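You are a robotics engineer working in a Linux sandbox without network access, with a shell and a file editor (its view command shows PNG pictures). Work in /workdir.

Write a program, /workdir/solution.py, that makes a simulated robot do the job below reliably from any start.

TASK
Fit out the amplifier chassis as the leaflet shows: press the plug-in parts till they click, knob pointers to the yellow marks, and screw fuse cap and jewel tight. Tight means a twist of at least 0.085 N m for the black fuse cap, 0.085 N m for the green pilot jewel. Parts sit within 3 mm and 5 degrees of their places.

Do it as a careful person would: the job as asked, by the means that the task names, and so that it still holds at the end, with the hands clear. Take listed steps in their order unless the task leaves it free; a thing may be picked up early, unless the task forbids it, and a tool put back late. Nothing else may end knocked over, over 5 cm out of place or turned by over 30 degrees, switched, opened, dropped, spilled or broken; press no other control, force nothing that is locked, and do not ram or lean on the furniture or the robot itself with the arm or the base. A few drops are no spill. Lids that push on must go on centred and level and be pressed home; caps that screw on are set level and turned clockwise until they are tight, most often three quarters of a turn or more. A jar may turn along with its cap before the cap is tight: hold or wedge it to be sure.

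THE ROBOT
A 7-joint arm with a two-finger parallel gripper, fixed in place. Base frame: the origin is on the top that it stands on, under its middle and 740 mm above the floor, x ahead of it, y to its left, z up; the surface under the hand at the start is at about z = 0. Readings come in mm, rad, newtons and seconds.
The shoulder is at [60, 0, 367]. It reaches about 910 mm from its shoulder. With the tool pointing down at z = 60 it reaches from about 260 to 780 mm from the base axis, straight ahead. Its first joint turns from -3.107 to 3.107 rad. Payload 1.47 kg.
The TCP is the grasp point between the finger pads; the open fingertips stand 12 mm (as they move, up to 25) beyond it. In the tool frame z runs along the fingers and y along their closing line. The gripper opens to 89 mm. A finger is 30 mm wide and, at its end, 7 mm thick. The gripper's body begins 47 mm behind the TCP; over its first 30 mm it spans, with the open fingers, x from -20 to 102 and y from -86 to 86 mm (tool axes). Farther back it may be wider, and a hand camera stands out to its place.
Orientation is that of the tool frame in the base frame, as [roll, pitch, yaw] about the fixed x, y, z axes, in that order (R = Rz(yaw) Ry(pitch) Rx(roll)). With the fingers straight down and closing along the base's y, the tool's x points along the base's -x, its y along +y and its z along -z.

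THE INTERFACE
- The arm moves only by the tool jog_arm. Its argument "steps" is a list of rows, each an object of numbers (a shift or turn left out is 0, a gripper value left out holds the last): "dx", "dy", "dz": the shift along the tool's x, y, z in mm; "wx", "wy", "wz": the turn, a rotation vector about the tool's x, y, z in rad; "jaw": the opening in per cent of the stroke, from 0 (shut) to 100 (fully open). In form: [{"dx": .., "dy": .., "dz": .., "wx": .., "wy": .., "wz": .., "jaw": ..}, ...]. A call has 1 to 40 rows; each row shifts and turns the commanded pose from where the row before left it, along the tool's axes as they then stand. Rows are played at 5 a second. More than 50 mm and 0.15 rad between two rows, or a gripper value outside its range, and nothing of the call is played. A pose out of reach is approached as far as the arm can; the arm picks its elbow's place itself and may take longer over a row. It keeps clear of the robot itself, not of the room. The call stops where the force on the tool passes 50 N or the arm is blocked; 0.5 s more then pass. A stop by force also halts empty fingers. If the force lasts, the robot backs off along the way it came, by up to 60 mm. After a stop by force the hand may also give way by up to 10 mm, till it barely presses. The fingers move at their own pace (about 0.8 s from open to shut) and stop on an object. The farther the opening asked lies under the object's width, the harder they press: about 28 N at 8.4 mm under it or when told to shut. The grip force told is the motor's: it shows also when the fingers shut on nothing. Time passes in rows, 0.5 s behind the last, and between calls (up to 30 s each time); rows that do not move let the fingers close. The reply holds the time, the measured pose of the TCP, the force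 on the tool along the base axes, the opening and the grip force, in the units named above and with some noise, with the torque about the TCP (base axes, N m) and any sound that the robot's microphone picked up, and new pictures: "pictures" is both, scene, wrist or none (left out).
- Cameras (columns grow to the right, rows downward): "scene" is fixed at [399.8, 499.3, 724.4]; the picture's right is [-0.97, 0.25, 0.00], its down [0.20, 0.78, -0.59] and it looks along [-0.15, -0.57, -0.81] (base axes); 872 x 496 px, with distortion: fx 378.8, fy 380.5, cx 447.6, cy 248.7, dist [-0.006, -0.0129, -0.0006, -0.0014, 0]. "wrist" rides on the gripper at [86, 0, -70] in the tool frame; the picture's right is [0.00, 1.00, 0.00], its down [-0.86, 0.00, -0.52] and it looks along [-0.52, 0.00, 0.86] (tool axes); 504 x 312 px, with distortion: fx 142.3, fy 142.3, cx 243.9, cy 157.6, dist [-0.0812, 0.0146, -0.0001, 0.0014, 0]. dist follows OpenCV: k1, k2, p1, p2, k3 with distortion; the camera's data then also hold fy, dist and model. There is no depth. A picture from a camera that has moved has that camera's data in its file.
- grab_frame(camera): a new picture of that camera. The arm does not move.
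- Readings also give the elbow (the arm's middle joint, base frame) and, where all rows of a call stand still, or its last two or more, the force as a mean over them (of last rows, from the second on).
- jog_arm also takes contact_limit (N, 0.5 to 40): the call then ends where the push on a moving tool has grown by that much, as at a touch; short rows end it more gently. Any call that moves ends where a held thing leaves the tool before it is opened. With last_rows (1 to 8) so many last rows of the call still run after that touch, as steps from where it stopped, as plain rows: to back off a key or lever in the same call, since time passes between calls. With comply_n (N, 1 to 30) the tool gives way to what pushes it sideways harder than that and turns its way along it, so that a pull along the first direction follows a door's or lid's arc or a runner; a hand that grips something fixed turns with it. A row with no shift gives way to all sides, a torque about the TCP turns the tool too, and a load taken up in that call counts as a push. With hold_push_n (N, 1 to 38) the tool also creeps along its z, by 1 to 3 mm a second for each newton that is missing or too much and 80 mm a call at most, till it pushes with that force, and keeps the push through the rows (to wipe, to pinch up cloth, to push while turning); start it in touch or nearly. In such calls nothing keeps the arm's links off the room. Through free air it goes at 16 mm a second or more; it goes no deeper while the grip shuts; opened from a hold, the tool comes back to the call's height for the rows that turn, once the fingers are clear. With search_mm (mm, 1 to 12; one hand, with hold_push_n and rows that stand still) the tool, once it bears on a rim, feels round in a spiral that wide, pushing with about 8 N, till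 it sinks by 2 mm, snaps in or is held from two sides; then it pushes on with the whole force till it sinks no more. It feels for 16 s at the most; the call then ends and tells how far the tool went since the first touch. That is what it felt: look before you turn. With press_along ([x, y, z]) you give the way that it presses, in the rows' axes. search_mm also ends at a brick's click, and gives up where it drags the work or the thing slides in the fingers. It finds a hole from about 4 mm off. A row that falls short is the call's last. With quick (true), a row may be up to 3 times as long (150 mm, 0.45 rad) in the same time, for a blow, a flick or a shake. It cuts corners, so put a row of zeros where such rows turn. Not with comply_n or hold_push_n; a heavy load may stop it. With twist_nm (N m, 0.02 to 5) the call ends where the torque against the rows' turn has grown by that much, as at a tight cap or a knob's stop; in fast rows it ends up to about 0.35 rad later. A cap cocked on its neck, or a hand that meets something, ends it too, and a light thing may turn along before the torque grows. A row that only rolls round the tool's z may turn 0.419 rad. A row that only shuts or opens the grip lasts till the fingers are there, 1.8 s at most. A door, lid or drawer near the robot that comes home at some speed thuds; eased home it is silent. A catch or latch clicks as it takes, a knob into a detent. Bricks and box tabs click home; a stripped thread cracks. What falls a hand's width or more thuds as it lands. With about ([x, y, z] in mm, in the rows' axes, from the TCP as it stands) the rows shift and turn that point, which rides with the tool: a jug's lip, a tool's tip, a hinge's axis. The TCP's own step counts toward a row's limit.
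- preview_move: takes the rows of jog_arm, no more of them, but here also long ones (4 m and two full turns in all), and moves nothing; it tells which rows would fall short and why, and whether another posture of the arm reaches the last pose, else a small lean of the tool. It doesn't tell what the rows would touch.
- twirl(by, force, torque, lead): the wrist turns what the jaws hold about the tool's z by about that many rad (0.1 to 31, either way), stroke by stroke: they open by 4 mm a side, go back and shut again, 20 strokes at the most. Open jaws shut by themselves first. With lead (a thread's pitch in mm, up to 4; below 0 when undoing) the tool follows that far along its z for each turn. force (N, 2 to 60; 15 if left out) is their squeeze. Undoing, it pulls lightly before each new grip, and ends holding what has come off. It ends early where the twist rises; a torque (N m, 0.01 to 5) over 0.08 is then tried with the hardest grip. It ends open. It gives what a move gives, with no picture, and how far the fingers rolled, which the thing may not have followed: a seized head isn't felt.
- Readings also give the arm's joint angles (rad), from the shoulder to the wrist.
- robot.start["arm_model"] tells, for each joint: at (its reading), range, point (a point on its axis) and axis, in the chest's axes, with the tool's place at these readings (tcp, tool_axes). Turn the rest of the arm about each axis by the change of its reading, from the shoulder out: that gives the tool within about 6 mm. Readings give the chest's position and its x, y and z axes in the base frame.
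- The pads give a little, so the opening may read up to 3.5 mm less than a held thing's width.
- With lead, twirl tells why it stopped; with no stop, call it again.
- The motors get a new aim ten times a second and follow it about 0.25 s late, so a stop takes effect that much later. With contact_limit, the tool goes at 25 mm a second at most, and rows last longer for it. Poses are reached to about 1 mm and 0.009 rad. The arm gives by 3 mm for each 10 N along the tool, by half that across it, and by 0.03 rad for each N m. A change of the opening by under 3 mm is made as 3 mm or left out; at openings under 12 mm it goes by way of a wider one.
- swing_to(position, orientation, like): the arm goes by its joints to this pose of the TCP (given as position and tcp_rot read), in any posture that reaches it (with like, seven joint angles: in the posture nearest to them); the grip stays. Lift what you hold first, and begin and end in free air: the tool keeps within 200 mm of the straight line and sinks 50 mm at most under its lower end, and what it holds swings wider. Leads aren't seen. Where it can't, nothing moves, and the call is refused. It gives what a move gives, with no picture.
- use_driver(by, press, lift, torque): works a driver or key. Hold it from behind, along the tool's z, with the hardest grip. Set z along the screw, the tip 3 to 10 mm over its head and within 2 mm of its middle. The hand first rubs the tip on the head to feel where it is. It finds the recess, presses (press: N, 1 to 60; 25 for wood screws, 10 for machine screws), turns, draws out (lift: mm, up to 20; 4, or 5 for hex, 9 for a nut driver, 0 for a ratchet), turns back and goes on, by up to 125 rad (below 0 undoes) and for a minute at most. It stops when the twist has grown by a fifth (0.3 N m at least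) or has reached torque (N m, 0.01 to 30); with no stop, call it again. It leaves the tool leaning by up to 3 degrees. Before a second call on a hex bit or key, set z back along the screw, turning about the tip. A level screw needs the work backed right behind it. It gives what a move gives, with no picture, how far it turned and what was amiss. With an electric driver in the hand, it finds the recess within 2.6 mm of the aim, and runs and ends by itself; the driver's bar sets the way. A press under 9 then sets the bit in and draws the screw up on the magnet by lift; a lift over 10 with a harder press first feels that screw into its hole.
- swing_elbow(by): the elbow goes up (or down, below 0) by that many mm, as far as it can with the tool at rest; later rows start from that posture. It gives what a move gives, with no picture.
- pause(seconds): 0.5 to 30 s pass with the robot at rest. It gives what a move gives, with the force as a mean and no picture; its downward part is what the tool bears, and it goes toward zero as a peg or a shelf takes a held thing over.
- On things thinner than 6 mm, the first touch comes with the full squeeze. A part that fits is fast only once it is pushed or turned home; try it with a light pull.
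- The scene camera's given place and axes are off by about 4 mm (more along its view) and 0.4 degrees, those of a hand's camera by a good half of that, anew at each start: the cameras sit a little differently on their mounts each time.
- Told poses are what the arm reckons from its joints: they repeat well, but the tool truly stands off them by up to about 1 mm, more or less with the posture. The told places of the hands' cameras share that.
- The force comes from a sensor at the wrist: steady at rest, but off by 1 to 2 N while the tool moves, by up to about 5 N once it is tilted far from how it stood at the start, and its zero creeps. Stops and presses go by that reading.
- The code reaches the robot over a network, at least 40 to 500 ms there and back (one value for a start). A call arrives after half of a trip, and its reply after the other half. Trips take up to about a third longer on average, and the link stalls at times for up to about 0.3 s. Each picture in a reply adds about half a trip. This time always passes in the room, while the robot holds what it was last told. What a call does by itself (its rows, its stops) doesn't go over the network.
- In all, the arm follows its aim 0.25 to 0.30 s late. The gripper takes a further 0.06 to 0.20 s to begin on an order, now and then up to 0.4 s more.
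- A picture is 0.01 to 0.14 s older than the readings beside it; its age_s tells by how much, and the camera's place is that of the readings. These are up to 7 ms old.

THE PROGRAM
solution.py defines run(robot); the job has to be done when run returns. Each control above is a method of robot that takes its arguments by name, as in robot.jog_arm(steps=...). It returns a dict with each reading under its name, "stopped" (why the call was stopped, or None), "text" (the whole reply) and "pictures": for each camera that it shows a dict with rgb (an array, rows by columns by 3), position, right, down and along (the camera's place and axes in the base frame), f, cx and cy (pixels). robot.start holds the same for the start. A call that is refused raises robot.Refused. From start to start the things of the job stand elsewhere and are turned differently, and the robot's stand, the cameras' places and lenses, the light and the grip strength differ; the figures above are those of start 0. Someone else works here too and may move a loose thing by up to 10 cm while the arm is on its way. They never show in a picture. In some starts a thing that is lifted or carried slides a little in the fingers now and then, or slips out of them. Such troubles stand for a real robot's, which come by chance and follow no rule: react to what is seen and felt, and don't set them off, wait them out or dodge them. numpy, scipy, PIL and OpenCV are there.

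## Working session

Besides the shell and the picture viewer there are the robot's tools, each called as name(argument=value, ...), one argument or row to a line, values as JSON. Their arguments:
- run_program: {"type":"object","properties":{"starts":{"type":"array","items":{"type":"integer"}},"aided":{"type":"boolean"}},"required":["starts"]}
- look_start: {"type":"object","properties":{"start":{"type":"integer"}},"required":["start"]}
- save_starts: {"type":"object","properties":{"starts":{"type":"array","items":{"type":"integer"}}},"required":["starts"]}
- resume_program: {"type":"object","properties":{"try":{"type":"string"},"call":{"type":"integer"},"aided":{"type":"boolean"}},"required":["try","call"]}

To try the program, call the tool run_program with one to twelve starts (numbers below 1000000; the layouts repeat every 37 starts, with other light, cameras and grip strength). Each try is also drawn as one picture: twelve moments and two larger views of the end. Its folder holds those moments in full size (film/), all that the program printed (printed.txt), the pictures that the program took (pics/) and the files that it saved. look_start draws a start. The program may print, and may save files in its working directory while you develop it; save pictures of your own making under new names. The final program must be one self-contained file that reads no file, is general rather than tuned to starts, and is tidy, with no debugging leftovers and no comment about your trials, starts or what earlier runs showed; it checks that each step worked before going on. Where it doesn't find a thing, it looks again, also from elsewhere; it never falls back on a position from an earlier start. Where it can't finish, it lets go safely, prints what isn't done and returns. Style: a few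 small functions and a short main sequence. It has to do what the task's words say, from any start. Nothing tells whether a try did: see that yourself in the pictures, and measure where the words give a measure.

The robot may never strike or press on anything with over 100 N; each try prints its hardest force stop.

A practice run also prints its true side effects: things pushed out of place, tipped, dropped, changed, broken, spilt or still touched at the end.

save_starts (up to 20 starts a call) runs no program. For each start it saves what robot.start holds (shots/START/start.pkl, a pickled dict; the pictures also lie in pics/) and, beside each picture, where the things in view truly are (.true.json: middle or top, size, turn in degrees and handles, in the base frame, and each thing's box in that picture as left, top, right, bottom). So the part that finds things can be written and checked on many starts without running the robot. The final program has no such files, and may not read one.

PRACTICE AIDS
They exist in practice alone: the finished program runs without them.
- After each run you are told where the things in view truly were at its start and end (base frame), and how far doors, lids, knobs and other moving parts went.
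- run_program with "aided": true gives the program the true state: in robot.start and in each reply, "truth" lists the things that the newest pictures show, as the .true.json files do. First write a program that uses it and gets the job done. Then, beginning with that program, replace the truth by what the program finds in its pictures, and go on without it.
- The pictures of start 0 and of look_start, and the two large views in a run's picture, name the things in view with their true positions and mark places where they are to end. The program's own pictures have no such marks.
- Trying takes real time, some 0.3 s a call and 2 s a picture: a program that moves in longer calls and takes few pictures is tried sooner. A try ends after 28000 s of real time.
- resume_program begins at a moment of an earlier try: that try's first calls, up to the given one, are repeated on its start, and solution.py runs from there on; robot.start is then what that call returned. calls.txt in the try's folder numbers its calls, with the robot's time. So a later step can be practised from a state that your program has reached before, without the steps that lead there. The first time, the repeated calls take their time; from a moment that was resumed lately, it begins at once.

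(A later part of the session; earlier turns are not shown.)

```bash
cd /workdir; cat src/f_bench.py; cat src/g_sight.py; cat src/g_plan.py
```

```text
# ---------------------------------------------------------------- the bench round the chassis

BLOCK_TOP, BLOCK_HALF = 18.0, vec(85, 125)
HOLES = [[(PREAMP_VALVE, x, 28, 7.5) for x in (-57, 0, 57)],
         [(OUTPUT_VALVE, -57, 92, 11), (OUTPUT_VALVE, 0, 92, 11), (RECTIFIER_VALVE, 57, 92, 11),
          (LINK_PLUG, -57, -33, 7.5), (CARTRIDGE, -57, -93, 4), (BULB, 0, -93, 5.3)]]


def tones(rgb):
    """Paleness, hue and brightness of colours."""
    return np.log(rgb + np.float32(8)) @ np.float32([[-0.6, 0.8, 0], [-0.2, -1.4, 1], [0.8, 0.6, 0]])


def disc(radius):
    return cv2.getStructuringElement(cv2.MORPH_ELLIPSE, (2 * radius + 1,) * 2)


class Heap:
    """A crumpled cloth, given by a mask of its footprint over a grid of 4 mm from corner."""

    def __init__(self, mask, place, corner):
        self.place, self.corner = place, corner
        self.map = 4 * (cv2.distanceTransform(1 - mask, cv2.DIST_L2, 5) - cv2.distanceTransform(mask, cv2.DIST_L2, 5))
        cells = place.put(np.c_[12 * np.argwhere(mask[::3, ::3])[:, ::-1] + corner, np.full(mask[::3, ::3].sum(), 18)])
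        self.balls = np.c_[cells, np.full(len(cells), 9)]
        self.centre, self.half = cells.mean(0), np.ptp(cells, axis=0) * 0.7 + 80 * UP

    def distance(self, points):
        cells = np.clip((self.place.take(points)[..., :2] - self.corner) / 4, 0, vec(*self.map.shape[::-1]) - 1)
        return np.maximum(sample(self.map, cells) + np.maximum(points[..., 2] - 30, 0) / 2, points[..., 2] - 105)


def fit_border(image, axes, corner, start, half, edges):
    """The place of a rectangle that is lighter than its surroundings in a map with 2 mm cells from corner.
    edges are the outward directions of the sides that count."""
    t = np.linspace(-0.97, 0.97, 40)[:, None]
    rim = np.concatenate([(edge + t * vec(-edge[1], edge[0])) * half for edge in vec(*edges)])
    outward = np.repeat(vec(*edges), len(t), 0)

    def contrast(poses, reach):
        R = turn(2, poses[..., 2])[..., :2, :2]
        values = [sample(image, (poses[..., None, :2] + (rim + k * outward) @ np.swapaxes(R, -1, -2) - corner) / 2)
                  for k in np.linspace(-reach, reach, 6)]
        return np.tanh(sum(values[:3]) - sum(values[3:])).mean(-1)

    poses = vec(*start, 0) + grid([-20, 20], [-60, -20, 20, 60], [0])
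    for reach in (25, 8, 3):
        poses, scores = climb(lambda x: contrast(x, reach), poses, vec(0.6, 0.6, 0.003) * reach)
    x, y, yaw = poses[scores.argmax()]
    return Place(*axes.at(x, y, 0)[:2], axes.pose[2] + yaw), scores.max()


def leaflet_solids(front):
    """The tent-shaped leaflet whose front edge lies along the x of this place."""
    lean = turn(0, np.radians(-29))
    return [Box(front.put(lean @ vec(0, 6, 152)), (218, 8, 155), front.R @ lean), front.box((0, 150, 55), (218, 88, 55))]


class Bench:
    """What stands on the table besides the parts: the chassis, two blocks, the leaflet and cloths."""

    def __init__(self, views, chassis):
        self.chassis, corner = chassis, vec(-680, -300)
        points = chassis.put(sheet(np.arange(corner[0], 680, 2), np.arange(corner[1], 460, 2), BLOCK_TOP))
        seen = overhead(views, lambda view: tones(view.rgb), points)
        self.wood = np.median(seen[40:230, np.r_[30:130, 550:650]].reshape(-1, 3), 0)
        pale, hue, bright = np.moveaxis(seen - self.wood, -1, 0)
        blocks = [fit_border(np.clip(-8 * hue, 0, 0.7) + bright, chassis, corner, (x, 20), BLOCK_HALF,
                             [(1, 0), (-1, 0), (0, 1), (0, -1)]) for x in (-310, 310)]
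        front = fit_border(3 * np.clip(pale, 0, 0.3), chassis, corner, (0, 220), vec(210, 8), [(1, 0), (-1, 0), (0, -1)])
        self.blocks, self.scores = [block[0] for block in blocks], [blocks[0][1], blocks[1][1], front[1]]
        self.front = Place(*front[0].at(0, -17, 0)[:2], front[0].pose[2])
        self.leaflet = leaflet_solids(self.front)
        self.body = [chassis.box((0, 0, DECK / 2), (190, 100, DECK / 2)), chassis.box((-151, 65, 74), (28, 29, 24)),
                     chassis.box((148, 65, 77), (35, 31, 25))]
        apart = clearance(np.dstack([points, 0 * pale])[::2, ::2, None], self.leaflet + self.body + STAND, 99) > 35
        mask = cv2.morphologyEx((apart & (pale[::2, ::2] > 0.2)).astype(np.uint8), cv2.MORPH_OPEN, disc(3))
        count, labels, stats, _ = cv2.connectedComponentsWithStats(mask)
        self.cloths = [Heap(cv2.morphologyEx(cv2.dilate(np.uint8(labels == i), disc(2)), cv2.MORPH_CLOSE, disc(8)), chassis, corner)
                       for i in range(1, count) if stats[i, 4] > 400]
        self.slabs = [block.box((0, 0, BLOCK_TOP / 2), (*BLOCK_HALF, BLOCK_TOP / 2)) for block in self.blocks]
        self.holes = [(kind, block.at(x, y, BLOCK_TOP), radius)
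                      for block, holes in zip(self.blocks, HOLES) for kind, x, y, radius in holes]
        self.sockets = [Cylinder(chassis.at(x, y, DECK), UP, height, radius) for places, height, radius in (
            (PREAMPS + [LINK], 8, 13), (OUTPUTS + [RECTIFIER], 13, 18), (CLAMPS, 14, 19), (SHAFTS, 17, 5),
            ([PILOT], 11, 11), ([FUSE], 18, 9)) for x, y in places]
        self.solids = self.body + self.slabs + self.leaflet + self.cloths
        self.ground = np.zeros((1000, 1000), np.float32)
        for solid in self.slabs + self.body + self.sockets:
            rim = solid.hull() - 1.5 * np.sign((solid.hull() - solid.centre) @ chassis.R) @ chassis.R.T
            corners = cv2.convexHull(np.int32(8 * (rim[:, :2] + 1000)))
            cv2.fillConvexPoly(self.ground, corners, solid.hull()[:, 2].max(), cv2.LINE_8, 4)

    def level(self, points):
        """The height of what lies under the points: table, block or chassis."""
        return sample(self.ground, (points[..., :2] + 1000) / 2)

# ---------------------------------------------------------------- finding parts

NEUTRAL, GRAIN = 128, 20.0
METAL, HOLE = list(FINISHES).index("metal"), list(FINISHES).index("hole")


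def likelihood(tone, mixture):
    total = np.float32(0)
    for share, *numbers in mixture:
        mean, spread = np.float32(numbers).reshape(2, -1)
        offset = (tone[..., :len(mean)] - mean) / spread
        total = total + np.float32(share / spread.prod()) / (1 + dot(offset, offset) / 8) ** 5
    return total


def relative_tones(view, bench):
    """The picture's tones next to those of the table's wood in the same light, with its texture and its edges."""
    tone = (tones(view.rgb) - bench.wood).astype(np.float32)
    pale, hue, bright = cv2.split(tone[::4, ::4])
    woody = np.float32((np.abs(pale) < 0.13) & (np.abs(hue + 0.04) < 0.08) & (bright > -1) & (view.clear[::4, ::4] > 0))
    light = [cv2.GaussianBlur(layer, (0, 0), 10) + 0.02 * layer.mean() for layer in (woody * (bright + 2.8 * hue), woody)]
    tone[..., 2] -= cv2.resize(light[0] / (light[1] + 1e-6), tone.shape[1::-1])
    smooth = cv2.GaussianBlur(tone, (0, 0), 0.7) * np.float32([1.5, 1, 1])
    slope = np.hypot(norm(cv2.Sobel(smooth, -1, 1, 0)), norm(cv2.Sobel(smooth, -1, 0, 1))) / 8 + 0.015
    edge = np.minimum(np.log(slope / 0.055), 1) + 1.5 * np.log(slope / cv2.GaussianBlur(slope, (0, 0), 2.5))
    return np.dstack([tone, np.log(cv2.GaussianBlur(slope, (0, 0), 1.5) / 0.055)]), edge


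def weigh(view, bench):
    """Notes for each pixel and finish how much likelier that finish is there than the background."""
    tone, edge = relative_tones(view, bench)
    chassis = np.uint8(np.any([view.outline(box.hull()) for box in bench.body], 0))
    background = likelihood(tone, WOOD) * (1 - cv2.erode(chassis, disc(3))) + likelihood(tone, PAINT) * cv2.dilate(chassis, disc(3))
    for _, centre, radius in bench.holes:
        hole = view.outline(Cylinder(centre, UP, 0, radius).hull(), 1)
        background[hole] += likelihood(tone[hole], FINISHES["hole"])
    ratios = [np.log((likelihood(tone, finish) + 0.04 * background + 2) / (background + 2)) for finish in FINISHES.values()]
    view.evidence = (NEUTRAL + GRAIN * np.minimum(ratios + [1.5 * edge], 4)).astype(np.uint8)
    for cloth in bench.cloths:
        view.hide(cloth.balls)
    view.clear[view.outline(np.concatenate([box.hull() for box in bench.leaflet]), 1)] = 0
    view.evidence[:, view.clear == 0] = NEUTRAL
    for socket in bench.sockets:
        view.evidence[:, view.outline(socket.hull(), 1)] = NEUTRAL
    view.evidence[:, [0, -1]] = view.evidence[:, :, [0, -1]] = NEUTRAL


def axis_of(poses):
    """The axes of poses (x, y, tilt, azimuth, ...)."""
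    return heading(poses[..., 3]) * np.sin(poses[..., 2:3]) + UP * np.cos(poses[..., 2:3])


def thinned(points, scores, apart, most):
    """Indices of the best points that keep apart from each other."""
    kept, left = [], np.argsort(-scores)
    while len(left) and len(kept) < most:
        kept.append(left[0])
        left = left[norm(points[left] - points[left[0]]) > apart]
    return np.array(kept, int)


class Search:
    """A search for parts in some views. What has been found is struck out of the evidence."""

    def __init__(self, views, bench):
        self.views, self.bench, self.layers = views, bench, [view.evidence.copy() for view in views]

    def strike(self, part):
        for view, layer in zip(self.views, self.layers):
            layer[:, view.outline(part.hull(), 2)] = NEUTRAL

    def says(self, points):
        """How much each view has a say about each point."""
        around, weights = points[:, None] + vec((9, 9, 9), (-9, -9, 9), (9, -9, 0), (-9, 9, 0)), []
        for view in self.views:
            sight = points[:, None] + unit(view.p - points)[:, None] * vec(12, 25, 45, 70, 100)[:, None]
            unhidden = (sight[..., 2] > self.bench.level(sight)).all(1)
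            weights.append(unhidden * view.pick(view.clear, around).mean(1) * (200 / np.maximum(norm(points - view.p), 200)) ** 2.5)
        weights = np.array(weights)
        weights *= weights > 0.22 * weights.max(0)
        return weights / (weights.sum(0) + 0.1)

    def evidence(self, points, finishes, weights):
        """The best that any of the finishes gets at the points, over all views."""
        return sum(weight * (view.pick(layer[finishes].max(0), points) / GRAIN - NEUTRAL / GRAIN)
                   for view, layer, weight in zip(self.views, self.layers, weights))

    def support(self, kind, middles, axes, weights, count):
        """The area over which the views agree with parts in these poses (sets, poses, 3), weighted by how well."""
        local, normals, finishes = kind.surface(count)
        upward = unit(normals)
        sunk = (axes[..., 2] > 0.99) & (middles[..., 2] - kind.length / 2 < self.bench.level(middles) - 3)
        shows = ~sunk[..., None] | (local[:, 2] + kind.length / 2 > kind.sunk)
        total = np.zeros(middles.shape[:-1])
        for view, layer, weight in zip(self.views, self.layers, weights):
            near = weight > 0
            if near.any():
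                R = np.float32(frame(axes[near], view.p - middles[near]))
                offsets = np.float32(view.p - middles[near])[..., None, :]
                toward = unit(offsets @ R - local)
                facing = np.maximum(dot(toward, normals), 0) * shows[near]
                mirrored = dot(2 * dot(toward, upward)[..., None] * upward - toward, R[..., None, 2, :])
                facing *= np.where(finishes == METAL, np.clip(1 + 2 * mirrored, 0.1, 1), 1)
                pixels = view.project(np.float32(middles[near])[..., None, :] + local @ np.swapaxes(R, -1, -2))
                pixels = np.clip(pixels, 0, np.float32(view.size - 1)) + np.float32(np.outer(finishes, (0, view.size[1])))
                values = sample(layer.reshape(-1, layer.shape[-1]), pixels) - np.float32(NEUTRAL)
                total[near] += weight[near, None] * dot(facing, values) / GRAIN
        return total

    def rested(self, kind, poses):
        """Middles and axes of parts in these poses (x, y, tilt, azimuth), let down until they touch."""
        axes, places = axis_of(poses), poses[..., :3] * (1, 1, 0)
        skin = np.float32(kind.skin) @ np.float32(np.swapaxes(frame(axes, np.cross(UP, heading(poses[..., 3]))), -1, -2))
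        return places + UP * (self.bench.level(np.float32(places)[..., None, :] + skin) - skin[..., 2]).max(-1)[..., None], axes

    def rate(self, part):
        weights = self.says(part.middle[None])
        part.score = self.support(part.kind, part.middle[None, None], part.axis[None, None], weights, 200)[0, 0]
        return part

    def candidates(self, kind, spots, most, count=70):
        """The likeliest poses of a kind of part at the spots."""
        def scores(poses, count):
            return self.support(kind, *self.rested(kind, poses), weights, count)

        weights = self.says(spots + UP * kind.radius)
        hint = np.max([self.evidence(spots + UP * z, kind.finishes[kind.finishes != HOLE], weights)
                       for z in (kind.radius, kind.length - 2)], 0)
        best = thinned(spots, hint, kind.radius / 2, 12 * most)
        ways = vec((0, 0), (np.pi, 0), *((kind.tilt, azimuth) for azimuth in np.arange(16) * np.pi / 8))
        poses, weights = np.dstack(np.broadcast_arrays(*spots[best, :2].T[..., None], *ways.T)), weights[:, best]
        score, poses = scores(poses, count // 2).ravel(), poses.reshape(-1, 4)
        poses = poses[thinned(np.c_[poses[:, :2], kind.length / 3 * axis_of(poses)], score, kind.length / 3, most)]
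        weights = self.says(self.rested(kind, poses)[0])
        poses, score = climb(lambda x: scores(x, count), poses, vec(4, 4, 0, 0.2), 7, 14)
        leaning, gain = climb(lambda x: scores(x, count), poses, vec(3, 3, 0.2, 0.25), 7, 16)
        better = gain > score + 0.15 * np.abs(score) + 100
        poses[better] = leaning[better]
        parts = [Part(kind, middle, axis) for middle, axis in zip(*self.rested(kind, poses))]
        parts += [Part(kind, centre + UP * (kind.length / 2 - kind.sunk)) for holder, centre, _ in self.bench.holes if holder is kind]
        return [self.rate(part) for part in parts]

    def find(self, wanted, area):
        """Finds parts of the wanted kinds, one for each entry, at the level points of area."""
        spots = area + UP * self.bench.level(area)[:, None]
        weights = self.says(spots + 10 * UP)
        busy = np.max([self.evidence(spots + UP * z, np.arange(EDGE), weights) for z in (4, 15, 28, 60)], 0)
        spots, wanted, found, options = spots[busy > 1], list(wanted), [], {}
        while wanted and len(spots):
            for kind in dict.fromkeys(wanted):
                if len(options.get(kind, ())) < 5 + wanted.count(kind):
                    options[kind] = self.candidates(kind, spots, 12 + 3 * wanted.count(kind))
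            best = max((part for kind in set(wanted) for part in options[kind]), key=lambda part: part.score)
            found.append(best)
            wanted.remove(best.kind)
            self.strike(best)
            for kind in set(wanted):
                options[kind] = [part if norm(part.middle - best.middle) > 110 else self.rate(part) for part in options[kind]
                                 if clearance(np.r_[part.middle, 0][None], best.solids()) > 2]
        return found

# ---------------------------------------------------------------- choosing grips

TRANSIT = 165.0


def grips(kind, leans):
    """Ways to hold an upright part whose foot is at the origin: TCP, tool axes, and how poor the hold is.
    lean is the angle between the fingers and the part's axis."""
    (low, high), tip = kind.grip, fingertip(kind.width)
    lean, flip, height, depth = grid(leans, [1, -1], np.linspace(low, high, 7), [-5, -2, 1, 4, 7, 11, 16]).T
    z = -np.stack([np.sin(lean), 0 * lean, np.cos(lean)], -1)
    R = frame(z, flip[:, None] * np.cross(vec(0, 1, 0), z))
    p = height[:, None] * UP + (depth - tip)[:, None] * z
    line = (np.arange(low, high + 0.1, 0.5)[:, None] * UP - p[:, None]) @ R
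    touch = (np.abs(line[..., 0]) < PAD_WIDTH / 2 - 1) & (np.abs(line[..., 2] - tip + PAD_LENGTH / 2) < PAD_LENGTH / 2 - 1)
    contact = touch.sum(1) / 2 / min(high - low, 28)
    inset = np.where(touch, np.minimum(PAD_WIDTH / 2 - np.abs(line[..., 0]), tip - line[..., 2]), 0).max(1)
    cost = 2 * np.maximum(1 - contact, 0) + 0.25 * np.maximum(8 - inset, 0)
    good = (contact > 0.3) & (inset > 2.4)
    return p[good], R[good], cost[good]


def hand_gap(p, R, opening, solids, back=25.0):
    """Clearance of the hand at poses, and on its way in: down from above, then along the fingers."""
    balls, gap = hand_balls(opening), np.full(len(p), 40.0)
    for retreat, rise in ((0, 0), (back / 2, 0), (back, 0), (back, 25), (back, 60)):
        live = gap > 0
        if live.any():
            shifted = p[live] - retreat * R[live, :, 2] + rise * UP
            gap[live] = np.minimum(gap[live], clearance(carried(balls, shifted, R[live]), solids))
    return gap


def over(p, R, opening, load=np.zeros((0, 4))):
    """The pose straight above at which the hand and its load pass over everything on the table."""
    balls = carried(np.concatenate([hand_balls(opening), load]), p, R)
    return p + UP * max(TRANSIT - (balls[:, 2] - balls[:, 3]).min(), 20), R
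```

```bash
cd /workdir; cat dev.py; cat t3.py; cat label.py; cat learn.py; cat explib.py; cat spy.py; cat exp10.py
```

```text
import pickle,sys,json,time,glob
for f in ('a_geom','b_arm','c_view','d_chassis','e_parts','g_plan'): exec(open(f'/workdir/src/{f}.py').read())
from tools_sheet import sheet as tile
np.set_printoptions(precision=2,suppress=True,linewidth=170)
def truth_of(log):
    th={}
    for n,r in log:
        for t in r.get('truth',[]): th[(t['name'],tuple(t['centre']))]=t
    return list(th.values())
CAM_P=vec(86,0,-70); CAM_R=np.array([[0,1,0],[-.857,0,-.515],[-.515,0,.857]]).T
def wview(pic,opening=88.9,mount=np.zeros(6)):
    v=View(pic,mount); R=v.told_R@CAM_R.T; p=v.told_p-R@CAM_P
    v.hide(carried(hand_balls(opening),p,R)); return v
def crop(v,c,half=30,res=.25,label=None):
    c=np.asarray(c,float); F=frame(c-v.p,np.cross(UP,c-v.p)); g=np.arange(-half,half,res)
    P=c+g[None,:,None]*-F[:,0]+g[:,None,None]*-F[:,1]
    uv=v.project(P).astype(np.float32)
    im=cv2.remap(v.rgb,uv,None,cv2.INTER_CUBIC).clip(0,255).astype(np.uint8)[...,::-1].copy()
    cv2.putText(im,label or f'{norm(c-v.p):.0f} el{np.degrees(np.arcsin(-F[2,2])):.0f}',(2,12),0,.45,(0,255,255)); return im
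def ortho(v,c,half=50,res=.4):
    g=np.arange(-half,half,res); P=np.asarray(c,float)+g[None,:,None]*vec(1,0,0)-g[:,None,None]*vec(0,1,0)
    im=cv2.remap(v.rgb,v.project(P).astype(np.float32),None,cv2.INTER_CUBIC).clip(0,255).astype(np.uint8)[...,::-1].copy()
    n=len(g)//2; cv2.drawMarker(im,(n,n),(0,255,255),0,8); return im
def survey(s,run='011'):
    log=pickle.load(open(f'runs/{run}_start{s}/log.pkl','rb'))
    V=[wview(r['pictures']['wrist']) for n,r in log if n!='start']
    try: pose,mount=pickle.load(open(f'runs/{run}_start{s}/ch.pkl','rb'))
    except FileNotFoundError:
        pose=fit_chassis(V,rough_chassis(V[0])[0],(9,4,2.5),True)[0].pose; mount=V[0].mount; pickle.dump((pose,mount),open(f'runs/{run}_start{s}/ch.pkl','wb'))
    for v in V: v.remount(mount)
    return V,Place(*pose),truth_of(log)
def load(s,run='022'):
    log=pickle.load(open(f'runs/{run}_start{s}/log.pkl','rb'))
    V=[wview(r['pictures']['wrist'],r['tool'][2],mount=log[-1][1]['mount']) for n,r in log if n!='start']
    T=truth_of(log); c=[t for t in T if 'chassis' in t['name']][0]
    ch=fit_chassis(V[:5],Place(*c['centre'][:2],np.radians(c['yaw'])),(9,4,2.5))[0]
    return V,ch,T
GOOD=[0,1,2,4,5,6,7,8,9,10]
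for f in ('f_bench',): exec(open(f'/workdir/src/{f}.py').read())
def wview(pic,opening=88.9,mount=np.zeros(6)):
    v=View(pic,mount); R=v.told_R@CAM_R.T; p=v.told_p-R@CAM_P
    v.hide(carried(hand_balls(opening),p,R))
    for s in STAND: v.clear[v.outline(s.hull(),2)]=0
    return v
for f in ('g_sight',): exec(open(f'/workdir/src/{f}.py').read())
def wview(pic,opening=88.9,mount=np.zeros(6)):
    v=View(pic,mount); R=v.told_R@CAM_R.T; p=v.told_p-R@CAM_P
    v.hide(carried(hand_balls(opening),p,R)); v.clear[int(v.project(p+R@vec(31,0,-48))[1]):]=0
    for s in STAND: v.clear[v.outline(s.hull(),2)]=0
    return v
ALL=[OUTPUT_VALVE]*2+[RECTIFIER_VALVE]+[CAPACITOR]*2+[PREAMP_VALVE]*3+[CAN]*3+[LINK_PLUG,CARTRIDGE,FUSE_CAP,BULB,JEWEL]+[KNOB]*4
def tkind(t):
    for k in ALL[::-1]:
        if t['name'].endswith(k.name): return k
def draw(v,parts,scale=1):
    im=cv2.resize(v.rgb[...,::-1],None,fx=scale,fy=scale,interpolation=cv2.INTER_CUBIC)
    for p in parts:
        if norm(p.middle-v.p)>450: continue
        px=(v.project(p.hull())+.5)*scale-.5; cv2.polylines(im,[cv2.convexHull(np.int32(px*16))],True,(0,255,0),1,cv2.LINE_AA,4)
        t=np.int32((v.project(p.at(p.kind.length))+.5)*scale); cv2.circle(im,tuple(t.tolist()),2,(255,0,255),-1); cv2.putText(im,p.kind.name[:3],(int(t[0])+8,int(t[1])),0,.4,(0,255,255))
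    return im
def area_of(ch): return ch.put(grid(np.arange(-620,620,5),np.arange(-280,300,5),[0]))
def labels(s,run='022'):
    out=[]
    for n,m,a,t in pickle.load(open(f'runs/{run}_start{s}/labels.pkl','rb')):
        out.append(Part([k for k in ALL if k.name==n][0],m,a)); out[-1].true=t
    return out
from dev import *
ims=[]; run=sys.argv[1]
for s in map(int,sys.argv[2:]):
    V,ch,T=load(s,run); b=Bench(V,ch); t0=time.time()
    for v in V: weigh(v,b)
    t1=time.time(); P=find_parts(ALL,V,b,area_of(ch)); print(s,round(t1-t0,1),round(time.time()-t1,1),end=': '); L=labels(s,run); bad=[]
    for p in P:
        l=min([l for l in L if l.kind is p.kind],key=lambda l:norm(l.middle-p.middle)); e=norm(l.middle-p.middle); a=np.degrees(angle_between(l.axis,p.axis))
        print(f'{p.kind.name[:3]}{"^" if p.axis[2]>.9 else "-"}{p.score:.0f}',end=' ')
        if e>3.5 or 8<a: bad.append(f'    {p.kind.name} {p.score:.0f} {ch.take(p.middle).round()} tilt {np.degrees(np.arccos(p.axis[2])):.0f} err {(p.middle-l.middle).round(1)} ang {a:.0f} {"" if l.true else "(guess)"}')
    print(); print('\n'.join(bad)); pickle.dump([(p.kind.name,p.middle,p.axis,False) for p in P],open(f'runs/{run}_start{s}/found.pkl','wb'))
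from dev import *
for s in map(int,sys.argv[2:]):
    V,ch,T=load(s,sys.argv[1]); b=Bench(V,ch)
    for v in V: weigh(v,b)
    L=[v.evidence for v in V]; P=[]
    for t in T:
        k=tkind(t)
        if k is None: continue
        c=vec(*t['centre']); tilt=np.radians(t['tilt']); w=view_weights(V,c[None],b)
        az=np.arange(0,2*np.pi,.05); sc=support(k,np.tile(c,(1,len(az),1)),axis_of(np.full(len(az),tilt),az)[None],V,L,w,400)[0]
        P.append(Part(k,c,axis_of(np.array(tilt),az[sc.argmax()]))); P[-1].true=True
    rest=list(ALL)
    for p in P: rest.remove(p.kind)
    for v in V:
        for p in P: v.evidence[:,v.outline(p.hull(),2)]=NEUTRAL
    for k,pos in ((JEWEL,b.blocks[1].at(57,-93,18+14.5)),(BULB,b.blocks[1].at(0,-93,18))):
        if k in rest: rest.remove(k); P.append(Part(k,pos)); P[-1].true=False
    for p in find_parts(rest,V,b,area_of(ch)): p.true=False; P.append(p); print(s,p.kind.name,round(p.score),b.blocks[1].take(p.middle).round(),round(np.degrees(np.arccos(p.axis[2]))),end='; ')
    print(len(P))
    pickle.dump([(p.kind.name,p.middle,p.axis,p.true) for p in P],open(f'runs/{sys.argv[1]}_start{s}/labels.pkl','wb'))
from dev import *
import collections
def gather(sets):
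    D=collections.defaultdict(list); rng=np.random.default_rng(0); names=list(FINISHES)
    for run,s in sets:
        V,ch,T=load(s,run); b=Bench(V,ch); P=labels(s,run)
        for v in V:
            tone,edge=relative_tones(v,b)
            for c in b.cloths: v.hide(c.balls)
            v.clear[v.outline(np.concatenate([x.hull() for x in b.leaflet]),1)]=0
            M=[v.outline(p.hull(),1) for p in P]; body=np.any([v.outline(x.hull(),3) for x in b.body],0)
            for i,p in enumerate(P):
                if norm(v.p-p.middle)>270: continue
                free=((v.clear>0)&~body&~np.any([m for j,m in enumerate(M) if j!=i],0)).astype(np.uint8)
                loc,nor,fin=p.kind.surface(600); fin=fin.astype(int); R=frame(p.axis,v.p-p.middle); X=p.middle+loc@R.T; N=unit(nor@R.T); d=unit(v.p-X); f=dot(N,d)
                ok=(rng.random(len(f))<f)&(v.pick(free,X)>0)&(X[:,2]>b.level(p.middle[None])[0]*(p.axis[2]>.9))
                up=2*f*N[:,2]-d[:,2]; t=v.pick(tone,X)
                for k in set(fin):
                    m=ok&(fin==k)
                    if k==EDGE: D['edge',p.kind.name,'up' if p.axis[2]>.9 else 'lie'].append(np.c_[t[m],v.pick(edge,X)[m]]); continue
                    if names[k]=='metal': m&=up>-.2
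                    D[names[k]].append(t[m]); D[names[k],p.kind.name,'up' if p.axis[2]>.9 else 'lie'].append(t[m])
            free=((v.clear>0)&~np.any(M,0)).astype(np.uint8)
            X=ch.put(rng.uniform((-520,-220,0),(520,230,0),(6000,3))); X=X[norm(X-v.p)<300]
            near=np.min([norm(X-p.middle) for p in P],0)<60; X=X[near|(rng.random(len(X))<.25)]
            D['WOOD'].append(v.pick(tone,X)[v.pick(free*~body,X)>0])
            X=ch.put(rng.uniform((190,-110,0),(226,130,0),(150,3))*np.c_[rng.choice([-1,1],150),np.ones((150,2))]); X=X[norm(X-v.p)<300]; D['WOOD'].append(v.pick(tone,X)[v.pick(free*~body,X)>0])
            X=ch.put(rng.uniform((-190,-100,0),(190,100,52),(1500,3))); X=X[norm(X-v.p)<300]
            for c in PREAMPS+OUTPUTS+[RECTIFIER,PILOT]+CLAMPS: free[v.outline(Cylinder(ch.at(*c,52),UP,14,19).hull(),1)]=0
            if len(X): D['PAINT'].append(v.pick(tone,X)[v.pick(free,X)>0])
    return {k:np.concatenate(x) for k,x in D.items()}
def em(X,K,bg=None,init=None):
    rng=np.random.default_rng(1); X=X[rng.permutation(len(X))[:30000]].astype(float); best=None
    for trial in range(4):
        mu=X[rng.integers(len(X),size=K)]; sd=np.tile(X.std(0),(K,1)); w=np.ones(K+1)/(K+1)
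        B=likelihood(X,bg)+.3 if bg else np.full(len(X),.3)
        for it in range(60):
            d2=(((X[:,None]-mu)/sd)**2).sum(-1); L=np.c_[1/sd.prod(1)/(1+d2/8)**5,B]*w; r=L/L.sum(1,keepdims=True); u=r[:,:K]*10/(8+d2)
            mu=(u.T@X)/u.sum(0)[:,None]; sd=np.sqrt((u[...,None]*(X[:,None]-mu)**2).sum(0)/r[:,:K].sum(0)[:,None]); sd=np.maximum(sd,(.04,.018,.07,.15)); w=r.mean(0)
        ll=np.log(L.sum(1)).mean()
        if best is None or ll>best[0]: best=ll,[tuple(float(round(a,2 if j not in(6,) else 3)) for j,a in enumerate(np.r_[w[k],mu[k],sd[k]])) for k in np.argsort(-w[:K])],w[K]
    return best
if __name__=='__main__':
    D=gather([('022',s) for s in GOOD]); pickle.dump(D,open('/tmp/D.pkl','wb'))
    for k in ('WOOD','PAINT'):
        for K in ((5,6) if k=='WOOD' else (2,3)): r=em(D[k],K); print(k,round(r[0],2),r[1],round(r[2],3))
        if k=='WOOD': W=r[1]
    for k in FINISHES:
        for K in (1,2): r=em(D[k],K,None); print(k,len(D[k]),round(r[0],2),r[1],round(r[2],2))
    for k in sorted(k for k in D if isinstance(k,tuple)):
        X=D[k]
        if len(X)>50 and k[0] in('edge','glass'): print(k,len(X),np.median(X,0),1.48*np.median(np.abs(X-np.median(X,0)),0))

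import pickle,time,json
np.set_printoptions(precision=1,suppress=True,linewidth=170)
CAM_P=vec(86,0,-70); CAM_R=np.array([[0,1,0],[-.857,0,-.515],[-.515,0,.857]]).T
def look_poses(C,T,off=np.radians(16)):
    d=unit(T-C); out=[]
    for a in np.arange(12)*np.pi/6:
        F=frame(d,heading(a)); R=F@turn(1,off)
        out.append((C-R@CAM_P,R))
    return out
def down(yaw): return frame(-UP,heading(yaw))
class X:
    def __init__(s,robot):
        s.robot=robot; s.arm=Arm(robot); s.mount=np.zeros(6); s.log=[]; s.solids=[]; s.ch=None
    def shot(s,name=''):
        r=s.robot.grab_frame(camera='wrist'); s.log.append((name,dict(r,tool=(s.arm.p,s.arm.R,s.arm.opening),mount=s.mount)))
        v=View(r['pictures']['wrist'],s.mount); v.hide(carried(hand_balls(s.arm.opening),s.arm.p,s.arm.R)); return v
    def look(s,C,T,name='',pick=None):
        c=[]; arm=s.arm
        for p,R in look_poses(C,T):
            if pick is not None and (R[:,0]@pick)<.75: continue
            if clearance(carried(hand_balls(arm.opening),p,R),s.solids)<5: continue
            q,cost=arm.posture_for([(p,R)],s.solids,arm.opening)
            if q is not None: c.append((cost,len(c),q))
        for cost,_,q in sorted(c)[:3]:
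            try: arm.swing(q,s.solids)
            except Trouble as e: continue
            return s.shot(name)
        print(name,'no view',len(c))
    def calibrate(s):
        s.solids=[Box((330,100,50),(200,500,55))]
        V=[s.look(vec(330,80,430),vec(335,80,0),'top')]
        ch,_=rough_chassis(V[0]); W=ch.at
        s.solids=[Box(W(0,0,55),(560,250,55),ch.R),Box(W(0,330,140),(240,160,140),ch.R)]
        for k,(x,y,d) in enumerate(((-110,0,(0,1,0)),(-70,0,(0,-1,0)),(40,0,(1,0,0)),(90,0,(0,1,0)))):
            V.append(s.look(W(x,y,235),W(x*.9,y,50),f'chassis{k}',ch.R@vec(*d)))
        V=[v for v in V if v]
        s.ch,n=fit_chassis(V,ch,(9,4,2.5),True); s.mount=V[0].mount
        print('chassis',s.ch.pose.round(4).tolist(),n,s.mount.round(4).tolist())
    def setup(s,pose,mount):
        s.ch=Place(*pose); s.mount=vec(*mount); W=s.ch.at
        s.solids=[Box(W(0,0,70),(560,250,75),s.ch.R),Box(W(0,330,140),(240,160,140),s.ch.R)]
    def over(s,p,yaws,h=None,lift=None):
        """swing to above p with the tool down, in a posture that can reach p"""
        c=[]
        for y in yaws:
            R=down(y); top=vec(p[0],p[1],h or 190)
            q,cost=s.arm.posture_for([(top,R),((top+p)/2,R),(p,R)],[],s.arm.opening)
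            if q is not None: c.append((cost,len(c),q))
        for cost,_,q in sorted(c):
            try: s.arm.swing(q,s.solids); break
            except Trouble as e: print(e)
        else: raise Trouble('no way over')
        y=np.arctan2(s.arm.R[1,0],s.arm.R[0,0]); s.R=down(min(yaws,key=lambda a:abs(wrap(a-y)))); return s.R
    def say(s,tag):
        r=s.arm.reply; l=s.ch.take(s.arm.p)
        print(tag,l,'F',s.arm.force,'T',np.round(r['ft_torque'],2).tolist(),'op',r['opening'],r['grasp_force'],r['stopped'] or '',{k:v for k,v in r.items() if k not in KNOWN and 'joints' not in k and k not in('mean force','stops so far')} or '')
    def save(s): pickle.dump(s.log,open('log.pkl','wb'))
KNOWN={'stopped','text','clock','position','tcp_rot','contact_force','ft_torque','opening','grasp_force','joint angles','elbow','chest position','chest axes','truth','pictures'}
def pick(x,xy,top,width,depth,yaws,squeeze=12,gap=14):
    arm=x.arm; arm.jaws(width+gap); p=vec(*xy,top-depth+fingertip(width))
    R=x.over(p,yaws); arm.line(vec(*xy,top+40),R,rest=1); arm.line(p,R,step=8,contact_limit=8)
    if arm.reply['stopped']: x.say('pick stopped')
    arm.jaws(max(width-squeeze,0)); x.say('grip'); x.shot('grip')
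    arm.line(arm.p+UP*20,R,step=4); x.say('lift'); arm.line(vec(*xy,230),R,step=40)
    return p[2]
def push(x,xy,z0,z1,yaws,step=1.0,fmax=42):
    arm=x.arm; p=x.ch.at(*xy,z1); R=x.over(p,yaws,h=230)
    arm.line(x.ch.at(*xy,z0+25),R,rest=2); v=x.shot('over'); pl,n=fit_chassis([v],x.ch); print('refit',n,pl.at(*xy,0)-x.ch.at(*xy,0))
    arm.line(pl.at(*xy,z0),R,step=10,rest=1); out=[]; p=pl.at(*xy,z0); z=z0
    while z>z1:
        z-=step; arm.line(vec(*p[:2],min(z,arm.p[2]-step)),R,rest=2); r=arm.reply
        ex={k:v for k,v in r.items() if k not in KNOWN and k!='mean force' and 'joints' not in k}
        out.append(f"{arm.p[2]:.1f}:{arm.force[2]:.0f}"+(f"({np.hypot(*arm.force[:2]):.0f})" if np.hypot(*arm.force[:2])>1 else '')+(str(ex) if ex else ''))
        if arm.force[2]>fmax or r['stopped']: break
    print(' '.join(out)); x.say('end'); x.shot('pushed')
def leave(x,width):
    arm=x.arm; arm.line(arm.p+UP*max(arm.force[2],0)*.3,x.R); arm.jaws(width+12); arm.line(vec(*arm.p[:2],230),x.R,step=30,rest=1); x.shot('left')

def above(x,xy,z0,yaws):
    arm=x.arm; R=x.over(x.ch.at(*xy,z0-15),yaws,h=230)
    arm.line(x.ch.at(*xy,z0+25),R,rest=2); v=x.shot('over'); pl,n=fit_chassis([v],x.ch)
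    arm.line(pl.at(*xy,z0),R,step=10,rest=1); arm.line(pl.at(*xy,z0),R,rest=1)
def hold(x,n,rows=8,**k):
    x.arm.jog([{}]*rows,hold_push_n=n,**k); x.say(f'hold{n}')
def ease(x):
    x.arm.jog([{'dz':-max(x.arm.force[2],0)*.3}])
def top_press(x,top,forces=(10,20,30,38)):
    arm=x.arm; arm.line(vec(*arm.p[:2],top+25+15),x.R); arm.jaws(0); arm.line(vec(*arm.p[:2],top+25-8),x.R,step=2,contact_limit=3); x.say('touch top')
    for n in forces: hold(x,n)
    arm.jog([{'dz':-10}]*3); arm.line(vec(*arm.p[:2],230),x.R)

import pickle as _pickle, time as _time
class _Spy:
    def __init__(s,robot): s._r=robot; s.start=robot.start; s.Refused=robot.Refused; s._log=[('start',{},robot.start)]
    def __getattr__(s,name):
        def call(**a):
            try: r=getattr(s._r,name)(**a)
            except s.Refused as e: s._log.append((name,a,{'refused':str(e)})); raise
            s._log.append((name,a,r)); return r
        return call
_run=run
def run(robot):
    global SPY
    SPY=spy=_Spy(robot)
    try: _run(spy)
    finally: _pickle.dump(spy._log,open('spy.pkl','wb'))
def run(robot):
    x=X(robot); arm=x.arm; x.log.append(('start',robot.start)); x.calibrate(); W=x.ch.at; Rc=x.ch.R
    x.solids=[Box(W(0,0,55),(600,280,55),Rc),Box(W(0,330,140),(240,150,140),Rc)]
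    miss=0; t0=time.process_time()
    def look(C,T,name):
        offs=grid([0,-70,70,-140,140],[0,-70,70,-140,140],[0]); offs=offs[np.argsort(norm(offs),kind='stable')]
        for o in offs[:21]:
            if x.look2(C+o,T,name): return norm(o)
        return -1
    def look2(C,T,name):
        c=[]
        for p,R in look_poses(C,T):
            if clearance(carried(hand_balls(arm.opening),p,R),x.solids)<5: continue
            q,cost=arm.posture_for([(p,R)],x.solids,arm.opening)
            if q is not None: c.append((cost,len(c),q))
        for cost,_,q in sorted(c)[:3]:
            try: arm.swing(q,x.solids)
            except Trouble as e: print(name,str(e)[:60]); continue
            return x.shot(name)
    x.look2=look2; out=[]
    for s in (1,-1):
        for k,(a,b) in enumerate(((90,130),(220,140),(350,160),(470,140),(470,10),(470,-120),(350,-130),(345,10),(215,10),(220,-130))):
            out.append(int(look(W(s*a,b,230),W(s*(340+(a-340)*.85),20+(b-20)*.85+(30 if k==0 else 0),0),f'side{s}_{k}')))
    print(out,round(time.process_time()-t0))
    x.save()
```

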